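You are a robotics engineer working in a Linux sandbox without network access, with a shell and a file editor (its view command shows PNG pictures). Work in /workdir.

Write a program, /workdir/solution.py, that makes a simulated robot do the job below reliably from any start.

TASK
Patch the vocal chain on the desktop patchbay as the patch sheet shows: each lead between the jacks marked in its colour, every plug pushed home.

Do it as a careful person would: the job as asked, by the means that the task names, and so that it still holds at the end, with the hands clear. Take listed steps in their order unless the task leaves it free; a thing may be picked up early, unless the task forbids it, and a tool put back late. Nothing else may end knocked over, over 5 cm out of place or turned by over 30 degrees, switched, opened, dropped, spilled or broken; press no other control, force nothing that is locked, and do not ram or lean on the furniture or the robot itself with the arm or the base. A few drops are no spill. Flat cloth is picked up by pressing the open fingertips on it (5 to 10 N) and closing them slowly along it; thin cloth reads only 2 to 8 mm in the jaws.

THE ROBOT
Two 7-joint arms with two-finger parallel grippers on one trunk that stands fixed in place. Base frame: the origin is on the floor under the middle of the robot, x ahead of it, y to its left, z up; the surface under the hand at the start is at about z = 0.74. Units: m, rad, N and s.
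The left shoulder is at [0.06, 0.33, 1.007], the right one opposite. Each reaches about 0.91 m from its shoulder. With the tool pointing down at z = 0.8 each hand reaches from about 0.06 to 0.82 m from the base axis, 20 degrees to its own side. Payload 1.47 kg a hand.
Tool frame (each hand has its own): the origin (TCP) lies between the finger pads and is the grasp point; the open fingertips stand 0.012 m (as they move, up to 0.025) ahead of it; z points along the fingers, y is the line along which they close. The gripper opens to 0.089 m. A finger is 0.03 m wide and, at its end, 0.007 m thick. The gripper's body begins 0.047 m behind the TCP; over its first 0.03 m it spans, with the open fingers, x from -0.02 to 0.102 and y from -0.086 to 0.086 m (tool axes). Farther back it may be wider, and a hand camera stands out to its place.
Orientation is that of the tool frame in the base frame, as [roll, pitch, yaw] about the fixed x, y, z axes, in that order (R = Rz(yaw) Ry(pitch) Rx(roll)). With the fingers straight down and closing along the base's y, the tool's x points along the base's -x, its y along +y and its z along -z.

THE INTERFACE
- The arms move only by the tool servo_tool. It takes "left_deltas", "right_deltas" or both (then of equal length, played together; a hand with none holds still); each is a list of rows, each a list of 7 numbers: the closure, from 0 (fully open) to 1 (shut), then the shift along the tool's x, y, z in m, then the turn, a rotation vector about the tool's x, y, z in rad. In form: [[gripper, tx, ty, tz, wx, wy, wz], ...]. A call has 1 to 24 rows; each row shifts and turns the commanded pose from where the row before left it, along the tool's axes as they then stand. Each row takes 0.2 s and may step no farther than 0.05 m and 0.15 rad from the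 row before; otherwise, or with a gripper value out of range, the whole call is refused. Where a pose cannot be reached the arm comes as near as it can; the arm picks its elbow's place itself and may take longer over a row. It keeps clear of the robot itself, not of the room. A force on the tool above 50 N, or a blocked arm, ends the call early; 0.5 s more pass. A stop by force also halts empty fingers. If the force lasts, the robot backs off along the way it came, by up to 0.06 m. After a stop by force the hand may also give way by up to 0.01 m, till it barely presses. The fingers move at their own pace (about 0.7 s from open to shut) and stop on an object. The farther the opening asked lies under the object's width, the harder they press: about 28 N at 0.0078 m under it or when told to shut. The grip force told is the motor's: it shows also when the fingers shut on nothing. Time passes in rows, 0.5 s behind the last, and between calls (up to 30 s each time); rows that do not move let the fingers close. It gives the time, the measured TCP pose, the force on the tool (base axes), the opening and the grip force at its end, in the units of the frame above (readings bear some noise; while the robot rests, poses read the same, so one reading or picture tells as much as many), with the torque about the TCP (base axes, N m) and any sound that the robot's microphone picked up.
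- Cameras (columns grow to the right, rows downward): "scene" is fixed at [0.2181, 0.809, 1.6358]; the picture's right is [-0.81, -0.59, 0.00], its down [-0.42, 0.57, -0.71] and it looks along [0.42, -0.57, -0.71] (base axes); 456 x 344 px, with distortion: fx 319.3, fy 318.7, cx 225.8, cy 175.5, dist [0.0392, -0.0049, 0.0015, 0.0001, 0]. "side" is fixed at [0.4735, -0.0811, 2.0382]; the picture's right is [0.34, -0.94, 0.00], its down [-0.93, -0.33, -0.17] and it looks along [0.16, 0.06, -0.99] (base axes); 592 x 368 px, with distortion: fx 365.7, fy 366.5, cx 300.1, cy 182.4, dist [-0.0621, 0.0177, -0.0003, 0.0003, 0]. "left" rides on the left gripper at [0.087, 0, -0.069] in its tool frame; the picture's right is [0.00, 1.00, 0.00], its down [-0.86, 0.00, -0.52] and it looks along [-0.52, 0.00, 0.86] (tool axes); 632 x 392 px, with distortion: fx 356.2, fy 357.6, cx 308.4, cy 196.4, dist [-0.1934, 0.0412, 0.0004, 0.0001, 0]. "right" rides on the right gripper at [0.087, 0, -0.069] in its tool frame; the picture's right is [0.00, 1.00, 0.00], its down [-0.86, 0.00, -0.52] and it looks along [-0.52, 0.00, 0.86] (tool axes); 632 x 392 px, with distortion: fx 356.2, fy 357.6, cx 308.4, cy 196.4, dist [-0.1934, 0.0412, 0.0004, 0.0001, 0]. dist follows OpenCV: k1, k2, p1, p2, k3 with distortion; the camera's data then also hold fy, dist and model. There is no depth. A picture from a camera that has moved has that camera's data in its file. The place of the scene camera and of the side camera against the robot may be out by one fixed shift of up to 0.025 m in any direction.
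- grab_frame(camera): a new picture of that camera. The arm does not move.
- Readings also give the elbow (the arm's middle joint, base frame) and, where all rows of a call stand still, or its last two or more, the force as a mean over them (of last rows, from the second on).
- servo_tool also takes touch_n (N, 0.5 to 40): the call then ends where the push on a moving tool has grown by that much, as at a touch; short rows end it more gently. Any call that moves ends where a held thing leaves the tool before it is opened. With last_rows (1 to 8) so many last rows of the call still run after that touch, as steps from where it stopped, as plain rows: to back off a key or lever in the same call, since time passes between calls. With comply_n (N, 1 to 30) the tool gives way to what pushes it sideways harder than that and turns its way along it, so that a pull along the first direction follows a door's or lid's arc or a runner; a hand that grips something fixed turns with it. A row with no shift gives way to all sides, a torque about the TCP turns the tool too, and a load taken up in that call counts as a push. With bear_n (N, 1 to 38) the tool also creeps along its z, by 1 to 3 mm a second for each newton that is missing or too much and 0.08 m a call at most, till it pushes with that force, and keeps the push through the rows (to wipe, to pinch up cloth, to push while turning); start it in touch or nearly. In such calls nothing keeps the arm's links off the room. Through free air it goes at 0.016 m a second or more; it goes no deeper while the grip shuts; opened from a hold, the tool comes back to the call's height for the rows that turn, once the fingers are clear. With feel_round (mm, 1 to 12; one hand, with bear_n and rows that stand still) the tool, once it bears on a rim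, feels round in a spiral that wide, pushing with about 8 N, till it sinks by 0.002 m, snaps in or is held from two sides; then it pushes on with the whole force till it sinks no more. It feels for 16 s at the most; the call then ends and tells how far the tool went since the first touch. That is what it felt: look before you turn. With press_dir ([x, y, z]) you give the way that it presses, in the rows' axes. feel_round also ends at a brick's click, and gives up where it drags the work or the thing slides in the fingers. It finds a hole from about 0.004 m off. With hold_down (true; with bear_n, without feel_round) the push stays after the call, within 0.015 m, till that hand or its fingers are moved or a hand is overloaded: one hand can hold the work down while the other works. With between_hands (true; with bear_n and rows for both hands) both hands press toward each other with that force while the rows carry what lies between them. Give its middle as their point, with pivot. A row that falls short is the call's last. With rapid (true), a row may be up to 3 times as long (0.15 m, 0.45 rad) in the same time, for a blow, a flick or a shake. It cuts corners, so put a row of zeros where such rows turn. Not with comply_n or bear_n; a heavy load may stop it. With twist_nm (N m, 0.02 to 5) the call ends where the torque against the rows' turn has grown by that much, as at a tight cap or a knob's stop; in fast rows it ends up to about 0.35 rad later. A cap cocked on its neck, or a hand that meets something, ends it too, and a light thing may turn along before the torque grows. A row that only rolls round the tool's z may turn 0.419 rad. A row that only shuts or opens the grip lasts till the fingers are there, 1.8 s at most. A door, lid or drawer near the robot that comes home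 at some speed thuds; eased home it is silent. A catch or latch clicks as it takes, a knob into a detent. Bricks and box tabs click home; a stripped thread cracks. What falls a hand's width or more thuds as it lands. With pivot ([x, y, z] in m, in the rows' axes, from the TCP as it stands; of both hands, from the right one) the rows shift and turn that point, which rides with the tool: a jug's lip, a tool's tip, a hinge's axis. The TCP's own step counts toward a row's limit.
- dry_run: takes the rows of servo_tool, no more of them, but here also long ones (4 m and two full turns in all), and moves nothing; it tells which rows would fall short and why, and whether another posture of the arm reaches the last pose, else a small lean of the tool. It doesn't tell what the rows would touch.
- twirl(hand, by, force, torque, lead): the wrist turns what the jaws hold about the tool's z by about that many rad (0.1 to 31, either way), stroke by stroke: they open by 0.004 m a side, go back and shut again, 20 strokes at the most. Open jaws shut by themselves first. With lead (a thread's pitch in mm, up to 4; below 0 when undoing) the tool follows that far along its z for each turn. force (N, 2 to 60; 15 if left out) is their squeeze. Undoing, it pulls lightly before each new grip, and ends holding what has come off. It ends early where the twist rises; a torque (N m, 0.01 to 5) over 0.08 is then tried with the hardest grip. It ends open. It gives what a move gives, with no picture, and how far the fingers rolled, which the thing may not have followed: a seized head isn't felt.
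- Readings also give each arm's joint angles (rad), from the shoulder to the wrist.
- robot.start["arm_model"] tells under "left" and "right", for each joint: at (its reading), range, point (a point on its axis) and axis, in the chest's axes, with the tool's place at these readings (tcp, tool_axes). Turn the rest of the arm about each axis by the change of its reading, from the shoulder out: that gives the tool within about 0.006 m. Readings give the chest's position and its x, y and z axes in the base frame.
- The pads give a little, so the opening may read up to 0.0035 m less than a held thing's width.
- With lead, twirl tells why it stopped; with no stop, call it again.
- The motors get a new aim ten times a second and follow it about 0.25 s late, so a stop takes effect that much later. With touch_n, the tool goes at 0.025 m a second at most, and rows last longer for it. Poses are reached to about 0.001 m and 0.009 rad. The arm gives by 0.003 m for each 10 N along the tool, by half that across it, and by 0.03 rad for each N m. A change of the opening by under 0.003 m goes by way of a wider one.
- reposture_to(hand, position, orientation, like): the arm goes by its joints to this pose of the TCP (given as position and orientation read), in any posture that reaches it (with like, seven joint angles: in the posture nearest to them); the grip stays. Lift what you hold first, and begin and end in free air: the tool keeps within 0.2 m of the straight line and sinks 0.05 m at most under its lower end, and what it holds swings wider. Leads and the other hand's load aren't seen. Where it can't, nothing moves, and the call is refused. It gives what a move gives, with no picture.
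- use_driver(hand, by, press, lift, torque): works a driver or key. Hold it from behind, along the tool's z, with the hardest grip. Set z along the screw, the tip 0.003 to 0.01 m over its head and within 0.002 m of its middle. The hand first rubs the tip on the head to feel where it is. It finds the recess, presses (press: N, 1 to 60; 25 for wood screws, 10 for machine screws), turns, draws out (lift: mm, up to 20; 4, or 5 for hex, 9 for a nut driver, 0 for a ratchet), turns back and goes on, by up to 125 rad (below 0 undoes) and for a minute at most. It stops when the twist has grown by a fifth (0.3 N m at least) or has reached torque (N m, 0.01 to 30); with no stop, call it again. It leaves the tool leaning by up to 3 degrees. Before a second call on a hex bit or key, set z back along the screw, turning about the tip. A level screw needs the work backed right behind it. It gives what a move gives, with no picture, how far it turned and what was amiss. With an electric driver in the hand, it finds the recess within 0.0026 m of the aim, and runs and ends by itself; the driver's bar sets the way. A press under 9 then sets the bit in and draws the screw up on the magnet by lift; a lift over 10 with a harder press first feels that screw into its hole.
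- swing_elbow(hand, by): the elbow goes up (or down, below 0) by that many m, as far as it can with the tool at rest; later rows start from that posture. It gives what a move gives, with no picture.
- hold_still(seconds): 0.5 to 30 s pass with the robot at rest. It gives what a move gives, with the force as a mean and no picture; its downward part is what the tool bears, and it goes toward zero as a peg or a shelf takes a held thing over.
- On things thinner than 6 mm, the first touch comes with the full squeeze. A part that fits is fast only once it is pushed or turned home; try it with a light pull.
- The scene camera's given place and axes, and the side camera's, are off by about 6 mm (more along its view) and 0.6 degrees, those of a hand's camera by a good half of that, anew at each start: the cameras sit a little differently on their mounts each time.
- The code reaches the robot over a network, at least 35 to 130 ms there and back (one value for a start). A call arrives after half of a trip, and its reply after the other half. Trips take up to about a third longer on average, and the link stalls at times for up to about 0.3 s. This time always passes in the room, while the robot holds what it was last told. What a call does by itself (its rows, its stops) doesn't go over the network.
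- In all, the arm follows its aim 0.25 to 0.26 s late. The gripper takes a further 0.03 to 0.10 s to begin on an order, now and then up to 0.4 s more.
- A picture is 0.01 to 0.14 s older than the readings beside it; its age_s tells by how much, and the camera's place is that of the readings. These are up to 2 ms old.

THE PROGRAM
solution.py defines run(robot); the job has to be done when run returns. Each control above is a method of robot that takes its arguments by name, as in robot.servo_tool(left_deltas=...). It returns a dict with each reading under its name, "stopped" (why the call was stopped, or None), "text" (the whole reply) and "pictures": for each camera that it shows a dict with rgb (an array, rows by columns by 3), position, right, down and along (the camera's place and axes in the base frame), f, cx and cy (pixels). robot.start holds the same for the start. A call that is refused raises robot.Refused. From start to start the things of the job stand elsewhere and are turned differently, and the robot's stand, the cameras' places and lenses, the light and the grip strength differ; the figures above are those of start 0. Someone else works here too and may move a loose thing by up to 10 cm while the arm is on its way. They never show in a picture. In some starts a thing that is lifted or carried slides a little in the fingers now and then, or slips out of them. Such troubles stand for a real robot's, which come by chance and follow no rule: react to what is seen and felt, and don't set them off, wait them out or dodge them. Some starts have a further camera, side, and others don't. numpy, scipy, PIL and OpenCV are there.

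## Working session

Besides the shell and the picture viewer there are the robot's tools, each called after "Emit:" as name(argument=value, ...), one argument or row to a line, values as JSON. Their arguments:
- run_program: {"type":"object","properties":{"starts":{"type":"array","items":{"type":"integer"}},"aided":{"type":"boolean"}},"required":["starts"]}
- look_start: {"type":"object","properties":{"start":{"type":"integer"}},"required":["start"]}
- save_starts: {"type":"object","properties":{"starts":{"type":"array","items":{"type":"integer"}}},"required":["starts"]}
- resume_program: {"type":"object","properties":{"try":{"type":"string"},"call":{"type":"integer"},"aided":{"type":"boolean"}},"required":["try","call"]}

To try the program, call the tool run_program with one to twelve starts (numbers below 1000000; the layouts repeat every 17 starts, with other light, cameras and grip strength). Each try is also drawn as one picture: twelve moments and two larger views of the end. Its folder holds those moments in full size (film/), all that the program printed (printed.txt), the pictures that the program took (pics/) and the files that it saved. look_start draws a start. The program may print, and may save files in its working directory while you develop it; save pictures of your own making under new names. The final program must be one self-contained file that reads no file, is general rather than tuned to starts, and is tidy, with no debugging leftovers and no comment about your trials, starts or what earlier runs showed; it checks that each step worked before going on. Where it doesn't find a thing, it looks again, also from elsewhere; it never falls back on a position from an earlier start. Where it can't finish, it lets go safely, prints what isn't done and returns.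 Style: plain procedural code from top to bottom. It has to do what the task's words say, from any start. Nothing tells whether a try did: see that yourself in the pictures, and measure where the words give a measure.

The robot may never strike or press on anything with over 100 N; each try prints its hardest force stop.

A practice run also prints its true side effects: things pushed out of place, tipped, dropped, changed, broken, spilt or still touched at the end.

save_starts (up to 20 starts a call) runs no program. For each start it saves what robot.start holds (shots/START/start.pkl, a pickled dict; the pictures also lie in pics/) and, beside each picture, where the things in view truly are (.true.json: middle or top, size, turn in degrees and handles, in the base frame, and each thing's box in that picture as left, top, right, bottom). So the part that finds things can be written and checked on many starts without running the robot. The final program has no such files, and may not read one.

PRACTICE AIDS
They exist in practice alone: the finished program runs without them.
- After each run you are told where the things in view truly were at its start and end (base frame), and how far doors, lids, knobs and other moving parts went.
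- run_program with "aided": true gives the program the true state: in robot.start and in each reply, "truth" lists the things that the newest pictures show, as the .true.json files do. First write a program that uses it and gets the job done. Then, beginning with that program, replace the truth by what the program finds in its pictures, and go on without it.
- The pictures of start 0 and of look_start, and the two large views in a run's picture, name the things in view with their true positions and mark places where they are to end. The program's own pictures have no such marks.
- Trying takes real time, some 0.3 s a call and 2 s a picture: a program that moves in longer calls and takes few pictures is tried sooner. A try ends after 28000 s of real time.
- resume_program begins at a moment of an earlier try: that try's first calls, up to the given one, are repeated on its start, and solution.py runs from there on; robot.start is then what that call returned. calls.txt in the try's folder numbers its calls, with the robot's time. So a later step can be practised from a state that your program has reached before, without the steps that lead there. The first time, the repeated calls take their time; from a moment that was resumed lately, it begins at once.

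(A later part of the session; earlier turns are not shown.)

```bash
cd /workdir; ls; wc -l src/*; cat mk.sh; cat src/10_head.py src/50_arm.py
```

```text
__pycache__
dev
mk.sh
pics
runs
shots
solution.py
src
start0
tmp
  145 src/10_head.py
   96 src/20_bay.py
   50 src/30_sheet.py
  196 src/40_plug.py
  195 src/50_arm.py
  122 src/60_survey.py
  262 src/70_handle.py
 1066 total
#!/bin/bash
cd /workdir; if [ "$1" = final ]; then cat src/[0-9]*.py > solution.py; else cat src/[0-9]*.py dev/tail.py $1 > solution.py; fi; python -m py_compile solution.py
"""Patch the leads into the desktop patchbay as its patch sheet shows."""
import cv2
import numpy as np
from scipy.optimize import least_squares
from scipy.spatial.transform import Rotation

rad = np.radians
UP = np.array([0.0, 0.0, 1.0])
HANDS = ('left', 'right')
SIDE = {'left': 1, 'right': -1}
OTHER = {'left': 'right', 'right': 'left'}

# The hand, in tool axes.
CAMERA_AT = np.array([0.087, 0.0, -0.069])
CAMERA_AXES = np.array([[0.0, -0.8562, -0.5166], [1.0, 0.0, 0.0], [0.0, -0.5166, 0.8562]])
HEEL = np.array([-0.015, 0.0, 0.025])     # corner of the fingertips that a leaning hand rests on
FULL_OPENING, NARROW, CAGE = 0.089, 0.025, 0.018
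LEAN = rad(60)
TRAVEL_HEIGHT, HANGING = 0.97, 1.2

# The desk and the patchbay.
TABLE, DESK_EDGE = 0.74, 0.25
BAY_HALF = np.array([0.15, 0.0625])
BAY_HEIGHT = 0.054
RING = 0.009
JACKS = {(row, col): np.array([(col - 3.5) * 0.046, across])
         for row, across in (('output', 0.031), ('input', -0.031)) for col in range(1, 7)}

# The sheet draws the panel enlarged; the paper's edges are measured from the middle of that diagram.
DIAGRAM_SCALE = 1.2
PAPER_HALF, PAPER_TOP, PAPER_BOTTOM = 0.21, 0.113, -0.19
HUES = {'red': 0, 'orange': 27, 'yellow': 52, 'green': 135, 'blue': 215, 'purple': 268}

# A plug is told by the middle of its barrel and its axis, which points to the tip.
BARREL, BARREL_HALF = 0.007, 0.016
PIN, TIP = 0.0032, 0.046
HOME = 0.0195                             # height of the barrel's middle over the panel when it is pushed home
EDGE_BLEED = 0.7                          # pixels by which a colour's edge shows inside the true outline

S = {}                                    # all that has been read and found so far


# ---------------------------------------------------------------- geometry

def unit(v):
    return np.asarray(v, float) / np.linalg.norm(v)


def wrap(angle):
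    return (angle + np.pi) % (2 * np.pi) - np.pi


def heading(angle):
    return np.array([np.cos(angle), np.sin(angle), 0.0])


def bearing(v):
    return np.arctan2(v[1], v[0])


def turn(vector):
    return Rotation.from_rotvec(vector).as_matrix()


def orient(yaw, tilt):
    """Tool axes with the camera side toward yaw; tilt swings the fingers from straight down toward yaw."""
    z = np.sin(tilt) * heading(yaw) - np.cos(tilt) * UP
    y = np.cross(heading(yaw), UP)
    return np.column_stack([np.cross(y, z), y, z])


def on_bay(place, bay=None):
    """Base coordinates of places [along, across] on the panel; a bay is [x, y, z, yaw]."""
    bay = S['bay'] if bay is None else bay
    place = np.asarray(place)
    return bay[:3] + place[..., :1] * heading(bay[3]) + place[..., 1:2] * heading(bay[3] + np.pi / 2)


def in_bay(points):
    """Base points as [along, across, above] the middle of the panel."""
    yaw = S['bay'][3]
    return (points - S['bay'][:3]) @ np.column_stack([heading(yaw), heading(yaw + np.pi / 2), UP])


# ---------------------------------------------------------------- cameras

def as_view(hand, picture):
    u, _, vt = np.linalg.svd(np.column_stack([picture['right'], picture['down'], picture['along']]))
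    axes, position = u @ vt, np.array(picture['position'], float)
    tool_axes = axes @ CAMERA_AXES.T
    rgb = np.asarray(picture['rgb'], np.float32)
    return {'hand': hand, 'rgb': rgb, 'soft': cv2.GaussianBlur(rgb, (0, 0), 0.7),
            'grey': np.log(rgb.mean(2) + 8), 'position': position, 'axes': axes,
            'tool': (position - tool_axes @ CAMERA_AT, tool_axes), 'dist': np.array(picture['dist'], float),
            'f': np.array([picture['f'], picture['fy']]), 'c': np.array([picture['cx'], picture['cy']])}


def camera_pose(view, mount=None):
    """Place and axes of the camera, corrected for how it sits on its mount."""
    mount = S['mount'][view['hand']] if mount is None else mount
    return view['position'] + view['axes'] @ mount[:3], view['axes'] @ turn(mount[3:])


def project(view, points, mount=None):
    position, axes = camera_pose(view, mount)
    local = (points - position) @ axes
    depth = np.maximum(local[..., 2], 1e-3)
    x, y = np.clip(local[..., 0] / depth, -2, 2), np.clip(local[..., 1] / depth, -2, 2)
    k1, k2, p1, p2, k3 = view['dist']
    r2 = x * x + y * y
    gain = 1 + r2 * (k1 + r2 * (k2 + r2 * k3))
    bent = np.stack([x * gain + 2 * p1 * x * y + p2 * (r2 + 2 * x * x),
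                     y * gain + 2 * p2 * x * y + p1 * (r2 + 2 * y * y)], -1)
    return bent * view['f'] + view['c']


def straighten(view, pixels):
    """Pixels as rays of unit depth in the camera's axes."""
    matrix = np.array([[view['f'][0], 0, view['c'][0]], [0, view['f'][1], view['c'][1]], [0, 0, 1]])
    flat = cv2.undistortPointsIter(np.asarray(pixels, float).reshape(-1, 1, 2), matrix, view['dist'], None, None,
                                   (cv2.TERM_CRITERIA_COUNT, 30, 0)).reshape(-1, 2)
    return np.column_stack([flat, np.ones(len(flat))])


def sample(image, pixels, outside=0.0):
    pixels = np.asarray(pixels, np.float32)
    return cv2.remap(image, pixels[..., 0], pixels[..., 1], cv2.INTER_LINEAR, borderValue=(outside,) * 3)


def in_picture(view, pixels, margin=2):
    return np.all((pixels >= margin) & (pixels <= np.array(view['grey'].shape[::-1]) - 1 - margin), axis=-1)


def plane_grid(centre, half, step, z):
    """Level grid of points; rows run along x, columns along y."""
    x, y = np.meshgrid(np.arange(-half[0], half[0], step), np.arange(-half[1], half[1], step), indexing='ij')
    return np.stack([x + centre[0], y + centre[1], np.full_like(x, z)], -1)


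def peak_offset(values, index):
    """Where between the samples each row's peak lies."""
    rows = np.arange(len(values))
    index = np.clip(index, 1, values.shape[1] - 2)
    a, b, c = values[rows, index - 1], values[rows, index], values[rows, index + 1]
    return index + np.clip(0.5 * (a - c) / np.minimum(a - 2 * b + c, -1e-9), -1, 1)


# ---------------------------------------------------------------- the arms

def call(control, **arguments):
    """Use one of the robot's controls; returns why it was stopped, or None."""
    S['reading'] = getattr(S['robot'], control)(**arguments)
    return S['reading']['stopped']


def pose(hand):
    reading = S['reading']
    return np.array(reading[hand + '_position']), Rotation.from_euler('xyz', reading[hand + '_orientation']).as_matrix()


def jaw_width(hand):
    return S['reading'][hand + '_grip_width']


def azimuth(hand, position):
    return np.arctan2(position[1] - 0.33 * SIDE[hand], position[0] - 0.06)


def unwound(hand, position, yaw):
    """The yaw as the wrist can have it: it cannot turn the camera past its own shoulder."""
    return azimuth(hand, position) + wrap(yaw - azimuth(hand, position))


def yaw_and_tilt(hand):
    position, axes = pose(hand)
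    yaw = np.arctan2(axes[0, 1], -axes[1, 1])
    near = azimuth(hand, position) + SIDE[hand] * S['reading'][hand + '_joint angles'][6]
    return near + wrap(yaw - near), np.arctan2(axes[:, 2] @ heading(yaw), -axes[2, 2])


def arm_at(hand, joints):
    """Tool place and axes at these joint angles, with a point on each joint's axis and these axes."""
    model = S['model'][hand]
    frame, origin, points, axes = np.eye(3), S['chest'], [], []
    for axis, point, change in zip(model['axis'], np.array(model['point']), joints - np.array(model['at'])):
        points.append(origin + frame @ point)
        axes.append(frame @ unit(axis))
        frame = frame @ turn(unit(axis) * change)
        origin = points[-1] - frame @ point
    return origin + frame @ model['tcp'], frame @ np.array(model['tool_axes']).T, np.array(points), np.array(axes)


def posture(hand, position, yaw, tilt):
    """Joint angles, with the elbow up, that reach a pose with some room to spare; None if there are none."""
    low, high = np.array(S['model'][hand]['range']).T + [[0.12], [-0.12]]
    facing = azimuth(hand, position)
    joints = np.array([-SIDE[hand] * facing, -0.4, 0, 1.8, 0, 1.4, SIDE[hand] * wrap(yaw - facing)])
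    for step in range(40):
        place, frame, points, axes = arm_at(hand, joints)
        error = np.r_[position - place, 0.3 * Rotation.from_matrix(orient(yaw, tilt) @ frame.T).as_rotvec()]
        if step > 8 and np.linalg.norm(error) < 0.0005:
            return joints
        jacobian = np.vstack([np.cross(axes, place - points).T, 0.3 * axes.T])
        inverse = jacobian.T @ np.linalg.inv(jacobian @ jacobian.T + 3e-4 * np.eye(6))
        change = inverse @ error - (0.3 * joints[2] * (np.eye(7) - inverse @ jacobian)[2] if step < 15 else 0)
        joints = np.clip(joints + change * min(1, 0.4 / np.abs(change).max()), low, high)
    return None


def reachable(hand, position, yaw, tilt):
    farther = position + 0.02 * heading(azimuth(hand, position))
    return abs(wrap(yaw - azimuth(hand, position))) < rad(165) and posture(hand, farther, yaw, tilt) is not None


def clearance(position, axes, opening=0.025):
    """Gap between the hand at this pose and the patchbay, the plugs in it and the sheet."""
    jaw = opening / 2
    pairs = [(0.009, jaw + 0.003, 0.019, 0.006), (-0.009, jaw + 0.003, 0.019, 0.006), (0.007, jaw + 0.006, 0.003, 0.009),
             (-0.007, jaw + 0.006, 0.003, 0.009), (0, jaw + 0.012, -0.022, 0.016), (0, jaw + 0.036, -0.05, 0.016),
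             (0, 0.025, -0.072, 0.03), (0, 0.018, -0.125, 0.038)]
    balls = np.array([(x, k * y, z, r) for x, y, z, r in pairs for k in (-1, 1)] + [
        (0, 0, -0.18, 0.045), (0, 0, -0.25, 0.06), (-0.047, 0, -0.103, 0.024), (0.091, 0, -0.085, 0.022)])
    points = position + balls[:, :3] @ axes.T
    local = in_bay(points)
    gaps = [np.linalg.norm(np.maximum(np.c_[np.abs(local[:, :2]) - BAY_HALF, local[:, 2]], 0), axis=1)]
    for jack in S['filled']:
        gaps.append(np.linalg.norm(np.c_[local[:, :2] - JACKS[jack], np.maximum(local[:, 2] - 0.05, 0)], axis=1) - BARREL)
    if 'sheet' in S:
        x, y, z = ((points - S['sheet']['centre']) @ S['sheet']['frame']).T
        gaps.append(np.linalg.norm(np.maximum([np.abs(x) - PAPER_HALF, y - PAPER_TOP, z], 0), axis=0))
    return np.min(np.min(gaps, axis=0) - balls[:, 3])


def follow(hand, path, **options):
    """Servo the tool through a list of (position, axes); returns why it was stopped, or None."""
    closure = 1 - S['opening'][hand] / FULL_OPENING
    while path:
        (position, axes), rows = pose(hand), []
        while path and len(rows) < 24:
            shift, spin = path[0][0] - position, Rotation.from_matrix(axes.T @ path[0][1]).as_rotvec()
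            share = 1 / max(1, np.linalg.norm(shift) / 0.049, np.linalg.norm(spin) / 0.148)
            rows.append([float(v) for v in (closure, *(axes.T @ shift * share), *(spin * share))])
            position, axes = position + shift * share, axes @ turn(spin * share)
            if share == 1:
                path = path[1:]
        stopped = call('servo_tool', **{hand + '_deltas': rows}, **options)
        if stopped:
            return stopped
    return None


def line(start, end, step):
    """Even steps between two poses that are given as (position, yaw, tilt)."""
    (p0, yaw0, tilt0), (p1, yaw1, tilt1) = start, end
    count = int(max(np.linalg.norm(p1 - p0) / step, np.hypot(yaw1 - yaw0, tilt1 - tilt0) / 0.12)) + 1
    return [(p0 + (p1 - p0) * k, orient(yaw0 + (yaw1 - yaw0) * k, tilt0 + (tilt1 - tilt0) * k))
            for k in np.arange(1, count + 1) / count]


def glide(hand, *poses, step=0.04):
    """Move through poses (position, yaw, tilt) in free air, and make sure of the arrival."""
    last, path = (pose(hand)[0], *yaw_and_tilt(hand)), []
    for position, yaw, tilt in poses:
        path += line(last, (position, unwound(hand, position, yaw), tilt), step)
        last = (position, unwound(hand, position, yaw), tilt)
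    stopped = follow(hand, path)
    if stopped:
        raise RuntimeError(f'the {hand} hand was stopped: {stopped}')
    if np.linalg.norm(pose(hand)[0] - last[0]) > 0.02:
        raise RuntimeError(f'the {hand} hand fell short of its aim')


def settle(hand, position, yaw, tilt):
    """Move to a near pose, to within a fraction of a millimetre if the arm can."""
    for _ in range(3):
        glide(hand, (position, yaw, tilt), step=0.02)
        if np.linalg.norm(pose(hand)[0] - position) < 0.0007:
            break


def feel(hand, position, axes, force, step=0.002):
    """Move straight to a position until the push has grown by this force; returns whether it did."""
    start = pose(hand)[0]
    count = int(np.linalg.norm(position - start) / step) + 1
    stopped = follow(hand, [(start + (position - start) * (k + 1) / count, axes) for k in range(count)], touch_n=force)
    return stopped is not None


def set_jaws(hand, opening):
    S['opening'][hand] = opening
    call('servo_tool', **{hand + '_deltas': [[1 - opening / FULL_OPENING, 0, 0, 0, 0, 0, 0]]})


def rise(hand, height):
    position, _ = pose(hand)
    if position[2] < height - 0.01:
        follow(hand, line((position, *yaw_and_tilt(hand)), (np.r_[position[:2], height], *yaw_and_tilt(hand)), 0.04))


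def travel(hand, position, yaw, tilt):
    """Take an empty hand above everything to a pose, and its arm into the usual posture."""
    high = np.r_[position[:2], max(position[2], TRAVEL_HEIGHT)]
    rise(hand, TRAVEL_HEIGHT)
    joints = posture(hand, high, yaw, tilt)
    try:
        if joints is not None and np.abs(joints - S['reading'][hand + '_joint angles']).max() > 0.9:
            angles = Rotation.from_matrix(orient(yaw, tilt)).as_euler('xyz')
            call('reposture_to', hand=hand, position=high.tolist(), orientation=angles.tolist(), like=joints.tolist())
    except S['robot'].Refused:
        pass
    glide(hand, (high, yaw, tilt), (position, yaw, tilt))


def park(hand):
    position = np.array([0.42, 0.55 * SIDE[hand], 1.08])
    if np.linalg.norm(pose(hand)[0] - position) > 0.03:
        travel(hand, position, rad(-30) * SIDE[hand], 0.0)


def picture(hand):
    return as_view(hand, S['robot'].grab_frame(camera=hand)['pictures'][hand])


def viewpoint(target, yaw, tilt, distance):
    """The tool's pose at which the camera looks at a target from this distance."""
    return target - orient(yaw, tilt) @ (CAMERA_AT + distance * CAMERA_AXES[:, 2]), yaw, tilt


def look(hand, target, yaw, tilt, distance):
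    """A picture of the target, taken at rest and with the fingers wide; None if the arm cannot get there."""
    goal = viewpoint(np.asarray(target, float), yaw, tilt, distance)
    if not reachable(hand, *goal):
        return None
    if SIDE[hand] * goal[0][1] < 0.35:
        park(OTHER[hand])
    rise(hand, TRAVEL_HEIGHT)
    S['opening'][hand] = FULL_OPENING
    travel(hand, *goal)
    call('hold_still', seconds=0.5)
    return picture(hand)
```

```bash
cd /workdir; cat src/60_survey.py src/70_handle.py
```

```text
# ---------------------------------------------------------------- finding things

def find_bay():
    """Look over the desk until the patchbay shows, and note its rough pose."""
    for x, y, distance in ((0.56, 0.0, 0.38), (0.5, 0.2, 0.42), (0.5, -0.2, 0.42), (0.66, 0.0, 0.45), (0.4, 0.0, 0.38)):
        for hand in sorted(HANDS, key=lambda h: -SIDE[h] * y):
            view = look(hand, (x, y, S['panel']), np.pi, rad(-5), distance)
            score, bay = search_bay(view, (x, y), 0.25) if view else (0, None)
            found = fit_bay(view, bay) if score > 6 else None
            if found and (len(found[1]) > 10 or S['filled']):
                S['bay'] = found[0]
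                return
    raise RuntimeError('the patchbay was not found')


def survey_bay(hand):
    """Sightings of the rings from several sides, each with the bay pose that it gives."""
    sightings = []
    for yaw, tilt, distance in ((-180, -15, 0.27), (-145, 10, 0.28), (-90, 60, 0.3), (-10, 45, 0.27)):
        view = look(hand, S['bay'][:3], rad(yaw) * SIDE[hand], rad(tilt), distance)
        score, bay = search_bay(view, S['bay'], 0.15) if view else (0, None)
        found = fit_bay(view, bay) if score > 8 else None
        if found:
            S['bay'] = found[0]
            sightings.append((view, *found))
    return sightings


def find_sheet(hand):
    """Read the sheet with this hand's camera, which also learns the light's white from it."""
    ahead = S['bay'][:3] + [0.26, 0, 0.13]
    for y, tilt, distance in ((0, -45, 0.47), (0.1, -35, 0.5), (-0.1, -35, 0.5), (0, -25, 0.55), (0.25, -40, 0.5),
                              (-0.25, -40, 0.5)):
        view = look(hand, ahead + [0, y, 0], np.pi, rad(tilt), distance)
        sheet = read_sheet(view) if view else None
        if sheet:
            S['sheet'], S['white'][hand] = sheet, sheet['white']
            return {name: sorted(marks) for name, marks in sheet['marks'].items()}
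    raise RuntimeError('the patch sheet could not be read')


def survey():
    """Locate the bay, calibrate both hand cameras on it, and return the jacks of each colour on the sheet."""
    for hand in HANDS:
        park(hand)
    find_bay()
    for _ in range(3):
        sightings, plans = [], []
        for hand in HANDS:
            plans.append(find_sheet(hand))
            sightings += survey_bay(hand)
        unmoved = [(view, places, pixels) for view, bay, places, pixels in sightings
                   if np.linalg.norm(bay[:2] - S['bay'][:2]) < 0.015]
        if plans[0] == plans[1] and all(sum(view['hand'] == hand for view, *_ in unmoved) >= 2 for hand in HANDS):
            bay, mounts, misfit = calibrate(unmoved, S['bay'])
            if misfit < 0.8:
                S['bay'], S['mount'], S['panel'] = bay, mounts, bay[2]
                S['colours'] = {name: np.mean(list(marks.values()), 0) for name, marks in S['sheet']['marks'].items()}
                return plans[0]
    raise RuntimeError('the pictures of the patchbay and the sheet do not agree')


def track_bay(view):
    """Update the bay's pose from a picture; returns how far it was off, or None if the picture does not tell."""
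    found = fit_bay(view, S['bay'])
    if not found or len(found[1]) < 5:
        score, bay = search_bay(view, S['bay'], 0.15)
        moved = fit_bay(view, bay) if score > 4 else None
        if moved and len(moved[1]) >= max(5, len(found[1]) + 2 if found else 0):
            found = moved
    if not found:
        return None
    corners = [JACKS['output', 1], JACKS['input', 6]]
    change = np.linalg.norm(on_bay(corners, found[0]) - on_bay(corners), axis=1).max()
    if len(found[1]) >= 5:
        S['bay'] = found[0]
    return change


def loose_plugs(view, name):
    """The plugs of one colour that a picture shows lying about, as (centre, axis)."""
    plugs = []
    for centre, axis, likeness in spot_plugs(view, name):
        surface = S['panel'] if np.all(np.abs(in_bay(centre)[:2]) < BAY_HALF) and centre[2] > S['panel'] else TABLE + 0.001
        slope = axis[2]
        centre, axis, agree = fit_plug([view], name, centre, axis, lambda c, a: [
            (lowest_point(c, a) - surface) / 0.003, (a[2] - slope) / 0.1], with_pin=False)
        seated = any(np.linalg.norm(project(view, centre) - project(view, on_bay(JACKS[jack]) + HOME * UP))
                     < 0.016 * view['f'][0] / np.linalg.norm(centre - view['position'])
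                     for jack, colour in S['filled'].items() if colour == name)
        if likeness > 0.68 and agree > 0.55 and not seated:
            plugs.append((centre, axis))
    return plugs


def search_plugs(name):
    """Look for the loose plugs of a colour: first where they were last, then all over the desk."""
    places = [(0.42, 0.0), (0.6, 0.52), (0.6, -0.52), (0.42, 0.28), (0.42, -0.28), (0.62, 0.2), (0.62, -0.2)]
    if name in S['last seen']:
        places.insert(0, tuple(S['last seen'][name][:2]))
    for turned in (False, True):
        for x, y in places:
            for hand in sorted(HANDS, key=lambda h: abs(pose(h)[0][1] - y)):
                if turned:
                    yaw, tilt = azimuth(hand, (x, y)), rad(50)
                elif abs(y) > 0.35:
                    yaw, tilt = azimuth(hand, (x, y)), rad(31)
                else:
                    yaw, tilt = rad(-160) * SIDE[hand], rad(10)
                view = look(hand, (x, y, TABLE), yaw, tilt, 0.38) if SIDE[hand] * y > -0.3 else None
                if view:
                    for colour in S['colours']:
                        plugs = loose_plugs(view, colour)
                        if plugs:
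                            S['last seen'][colour] = np.mean([centre for centre, _ in plugs], axis=0)
                    plugs = loose_plugs(view, name)
                    if plugs:
                        return plugs
                    break
    raise RuntimeError(f'no loose {name} plug was found')


# ---------------------------------------------------------------- handling plugs

def over_plug(centre, axis, yaw, height=0.0):
    """The upright hand's pose with its fingertips round a plug's barrel, or this much above that."""
    return centre + (HEEL[2] - 0.0052 + height) * UP, yaw, 0.0


def leaning_at(centre, yaw, tilt=LEAN):
    """The hand's pose as it leans back along a plug that lies on the table, with its heel next to the barrel."""
    heel = np.r_[centre[:2], TABLE + 0.0012] - (0.0026 + 0.0124 * (1 - tilt / LEAN)) * heading(yaw)
    return heel - orient(yaw, tilt) @ HEEL, yaw, tilt


def can_pick(hand, centre, axis, yaw):
    low, high = over_plug(centre, axis, yaw), over_plug(centre, axis, yaw, 0.1)
    return clearance(low[0], orient(yaw, 0)) > 0.003 and reachable(hand, *low) and reachable(hand, *high)


def can_lean(hand, centre, yaw):
    poses = [leaning_at(centre, yaw, tilt) for tilt in (0, LEAN / 2, LEAN)]
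    return (centre[0] + min(0, TIP * np.cos(yaw)) > DESK_EDGE + 0.04
            and all(clearance(position, orient(yaw, tilt)) > 0.02 for position, _, tilt in poses)
            and all(reachable(hand, *goal) for goal in poses))


def straddle(hand, name, centre, axis, backward):
    """Lower the fingers round a loose plug, with the camera over its tip or, if backward, over its cable."""
    def aim(height):
        return over_plug(centre, axis, bearing(axis) + np.pi * backward, height)

    park(OTHER[hand])
    rise(hand, TRAVEL_HEIGHT)
    S['opening'][hand] = NARROW
    travel(hand, *aim(0.1))
    height = 0.1
    for _ in range(6):
        view = picture(hand)
        plugs = [plug for plug in loose_plugs(view, name) if np.linalg.norm(plug[0] - centre) < 0.03]
        if not plugs:
            raise RuntimeError(f'the {name} plug is not where it was seen')
        seen = min(plugs, key=lambda plug: np.linalg.norm(plug[0] - centre))
        steady = np.linalg.norm((seen[0] - centre)[:2]) < 0.006 and abs(wrap(bearing(seen[1]) - bearing(axis))) < 0.15
        centre, axis = seen
        S['last seen'][name] = centre
        if not can_pick(hand, centre, axis, aim(0)[1]):
            raise RuntimeError(f'the {hand} hand cannot get at the {name} plug')
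        if steady and height < 0.1:
            break
        height = 0.05 if steady else height
        settle(hand, *aim(height))
    settle(hand, *aim(0.016))
    position, yaw, _ = aim(0)
    if feel(hand, position, orient(yaw, 0), 4):
        if pose(hand)[0][2] > position[2] + 0.003:
            raise RuntimeError(f'the fingers met something above the {name} plug')
        glide(hand, (pose(hand)[0] + 0.001 * UP, yaw, 0))
    return centre, axis


def grip(hand, name):
    set_jaws(hand, 0.0)
    if not 0.0105 < jaw_width(hand) < 0.0165:
        set_jaws(hand, NARROW)
        raise RuntimeError(f'the fingers did not close on the barrel of the {name} plug')
    S['holding'][hand] = name


def release(hand, opening):
    S['holding'].pop(hand, None)
    set_jaws(hand, opening)


def set_down(hand, centre, yaw):
    """Lower the plug, which the upright hand holds just above a place, onto the table."""
    position, _, _ = over_plug(np.r_[centre[:2], TABLE + BARREL], None, yaw)
    if feel(hand, position - 0.0005 * UP, orient(yaw, 0), 4):
        glide(hand, (pose(hand)[0] + 0.0005 * UP, yaw, 0))


def lane(y):
    """The point at this y of the free strip of table in front of the patchbay."""
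    front = on_bay([(-BAY_HALF[0], -BAY_HALF[1]), (BAY_HALF[0], -BAY_HALF[1])])[:, 0]
    return np.array([np.clip(front.min() - 0.09, DESK_EDGE + 0.06, 0.41), y, TABLE + BARREL])


def lay_out(name, plugs, jack):
    """Lift a whole lead by one plug and lay it straight in front of the bay; returns that plug's place."""
    options = [(hand, centre, axis, backward) for backward in (True, False)
               for centre, axis in sorted(plugs, key=lambda plug: abs(plug[0][1]))
               for hand in sorted(HANDS, key=lambda h: -SIDE[h] * centre[1])]
    for hand, centre, axis, backward in options:
        if can_pick(hand, centre, axis, bearing(axis) + np.pi * backward):
            break
    else:
        raise RuntimeError(f'no hand can get at the {name} lead')
    centre, axis = straddle(hand, name, centre, axis, backward)
    grip(hand, name)
    side = SIDE[hand]
    position, yaw, _ = over_plug(centre, axis, bearing(axis) + np.pi * backward)
    end = lane(-side * np.clip(0.27 - side * on_bay(JACKS[jack])[1], 0.1, 0.24))
    end_yaw = -side * np.pi / 2 + np.pi * backward
    shoulder = np.array([0.06, 0.33 * side, 0])
    drawn_in = position + heading(bearing(shoulder - position)) * max(0, np.linalg.norm((position - shoulder)[:2]) - 0.44)
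    glide(hand, (position + 0.12 * UP, yaw, 0), (np.r_[drawn_in[:2], HANGING], yaw, 0),
          (np.array([end[0], end[1] + 0.34 * side, HANGING]), end_yaw, 0), step=0.025)
    call('hold_still', seconds=1.0)
    glide(hand, over_plug(end, None, end_yaw, 0.015), step=0.02)
    set_down(hand, end, end_yaw)
    release(hand, NARROW + 0.01)
    S['last seen'][name] = S['aim'][name] = end


def plan_take(name, centre, axis):
    """The hand, and the place and yaw, for leaning over this plug: as near as can be to how it lies."""
    anchors = [on_bay(JACKS[jack]) for jack, colour in S['filled'].items() if colour == name]
    options = []
    for hand in HANDS:
        if not can_pick(hand, centre, axis, bearing(axis)):
            continue
        start = unwound(hand, centre, bearing(axis))
        if centre[2] < TABLE + 0.013 and abs(start + SIDE[hand] * np.pi / 2) < rad(50):
            options.append((0.0, hand, centre, start))
        for yaw in -SIDE[hand] * rad(np.arange(60, 121, 15)):
            for place in plane_grid((0.4, centre[1]), (0.12, 0.24), 0.02, TABLE + BARREL).reshape(-1, 3):
                rear = place - 0.08 * heading(yaw)
                if abs(yaw - start) < rad(135) and all(np.linalg.norm((rear - anchor)[:2]) < 0.2 for anchor in anchors):
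                    options.append((0.03 + np.linalg.norm(place - centre) + 0.08 * abs(yaw - start), hand, place, yaw))
    for cost, hand, place, yaw in sorted(options, key=lambda option: option[0]):
        if can_lean(hand, place, yaw):
            return hand, None if cost == 0 else (place, yaw)
    return None


def take(hand, name, centre, axis, elsewhere):
    """Get a plug into the leaning grip, in which it points away from the hand; returns its pose in the tool."""
    centre, axis = straddle(hand, name, centre, axis, False)
    yaw = bearing(axis)
    if elsewhere:
        grip(hand, name)
        lift = max(0.02, centre[2] - TABLE)
        above = over_plug(centre, axis, yaw, 0.02)
        centre, yaw = elsewhere
        glide(hand, above, over_plug(centre, None, yaw, lift), over_plug(centre, None, yaw, 0.012), step=0.02)
        set_down(hand, centre, yaw)
        S['last seen'][name] = centre
    release(hand, CAGE)
    glide(hand, *[leaning_at(centre, yaw, tilt) for tilt in np.linspace(0, LEAN, 11)[1:]])
    for _ in range(3):
        held = plug_between_fingers(picture(hand), name, surface=TABLE)
        if held is None:
            raise RuntimeError(f'the {name} plug is not between the fingers')
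        origin, axes = pose(hand)
        slide = stick_out(held) - 0.004
        position = leaning_at(centre, yaw)[0]
        position[:2] = (origin + slide * heading(yaw))[:2]
        settle(hand, position, yaw, LEAN)
        if abs(slide) < 0.003:
            break
    grip(hand, name)
    held = plug_between_fingers(picture(hand), name, surface=TABLE)
    if held is None or not firmly_held(held):
        raise RuntimeError(f'the {name} plug sits badly in the fingers')
    return held


def stick_out(held):
    """How far the barrel stands out beyond the fingers."""
    centre, axis = held
    return (centre - HEEL * [-1, 1, 1]) @ axis + BARREL_HALF


def firmly_held(held):
    return -0.001 < stick_out(held) < 0.012 and rad(-5) < np.arctan2(held[1][0], held[1][2]) < rad(42)


def over_jack(jack, held, height, back=0.0):
    """The hand's pose at which the held plug is upright, its tip this high over a jack or back from it."""
    yaw, tilt = S['bay'][3] - np.pi / 2, -np.arctan2(held[1][0], held[1][2])
    tip = on_bay(JACKS[jack]) + height * UP + back * heading(yaw)
    return tip - orient(yaw, tilt) @ (held[0] + TIP * held[1]), yaw, tilt


def tip_height(hand, held):
    origin, axes = pose(hand)
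    return (origin + axes @ (held[0] + TIP * held[1]))[2] - S['panel']


def insert(hand, name, jack, held):
    """Carry the held plug to its jack and push it home."""
    position, (yaw, tilt) = pose(hand)[0], yaw_and_tilt(hand)
    back = JACKS[jack][1] + BAY_HALF[1] + 0.05
    glide(hand, (position + 0.07 * UP, yaw, tilt), over_jack(jack, held, 0.06, back), step=0.025)
    track_bay(picture(hand))
    glide(hand, over_jack(jack, held, 0.06), over_jack(jack, held, 0.018), step=0.02)
    track_bay(picture(hand))
    settle(hand, *over_jack(jack, held, 0.004))
    position, yaw, tilt = over_jack(jack, held, -0.01)
    if feel(hand, position, orient(yaw, tilt), 5, step=0.001):
        call('servo_tool', **{hand + '_deltas': [[1, 0, 0, 0, 0, 0, 0]] * 3}, bear_n=10, feel_round=6,
             press_dir=(-UP @ orient(yaw, tilt)).tolist())
        if tip_height(hand, held) > -0.004:
            raise RuntimeError(f'the {name} plug did not find its jack')
    position = pose(hand)[0] - (tip_height(hand, held) + 0.036) * UP
    feel(hand, position, orient(yaw, tilt), 22)
    picture(hand)
    release(hand, NARROW)
    S['filled'][jack] = name
    position, axes = pose(hand)
    glide(hand, (position + 0.02 * heading(yaw) + 0.025 * UP, yaw, tilt), (position + 0.07 * heading(yaw) + 0.09 * UP, yaw, tilt),
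          (position + 0.14 * heading(yaw) + 0.13 * UP, yaw, tilt), step=0.02)
    picture(hand)


def let_go():
    """Put down whatever is held, and lift both hands."""
    for hand in HANDS:
        if hand in S['holding'] and jaw_width(hand) > 0.003:
            position, (yaw, tilt) = pose(hand)[0], yaw_and_tilt(hand)
            if position[2] > TABLE + 0.035:
                rise(hand, S['panel'] + 0.09)
                place = lane(position[1])
                glide(hand, over_plug(place, None, yaw, 0.1), leaning_at(place, -SIDE[hand] * np.pi / 2), step=0.02)
        if S['opening'][hand] < NARROW:
            release(hand, NARROW)
        rise(hand, TRAVEL_HEIGHT)


def patch(name, jack):
    """One try at getting a loose plug of this colour into a jack."""
    plugs = search_plugs(name)
    if name not in S['filled'].values() and name not in S['laid out']:
        lay_out(name, plugs, jack)
        S['laid out'].add(name)
        plugs = search_plugs(name)
    centre, axis = min(plugs, key=lambda plug: np.linalg.norm(plug[0] - S['aim'].get(name, plug[0])))
    plan = plan_take(name, centre, axis)
    if plan is None:
        raise RuntimeError(f'no hand can get at the {name} plug')
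    hand, elsewhere = plan
    insert(hand, name, jack, take(hand, name, centre, axis, elsewhere))
    S['last seen'][name] = lane(on_bay(JACKS[jack])[1])


def run(robot):
    S.update(robot=robot, reading=robot.start, model=robot.start['arm_model'], chest=np.array(robot.start['chest position']),
             mount={hand: np.zeros(6) for hand in HANDS}, opening={hand: FULL_OPENING for hand in HANDS},
             panel=TABLE + BAY_HEIGHT, white={}, filled={}, holding={}, aim={})
    S['last seen'], S['laid out'] = {}, set()
    plan = survey()
    for name in sorted(plan, key=lambda name: -plan[name][1][1]):
        for jack in plan[name]:
            for _ in range(3):
                try:
                    patch(name, jack)
                    break
                except (RuntimeError, robot.Refused) as trouble:
                    print(trouble)
                    let_go()
    for hand in HANDS:
        park(hand)
```

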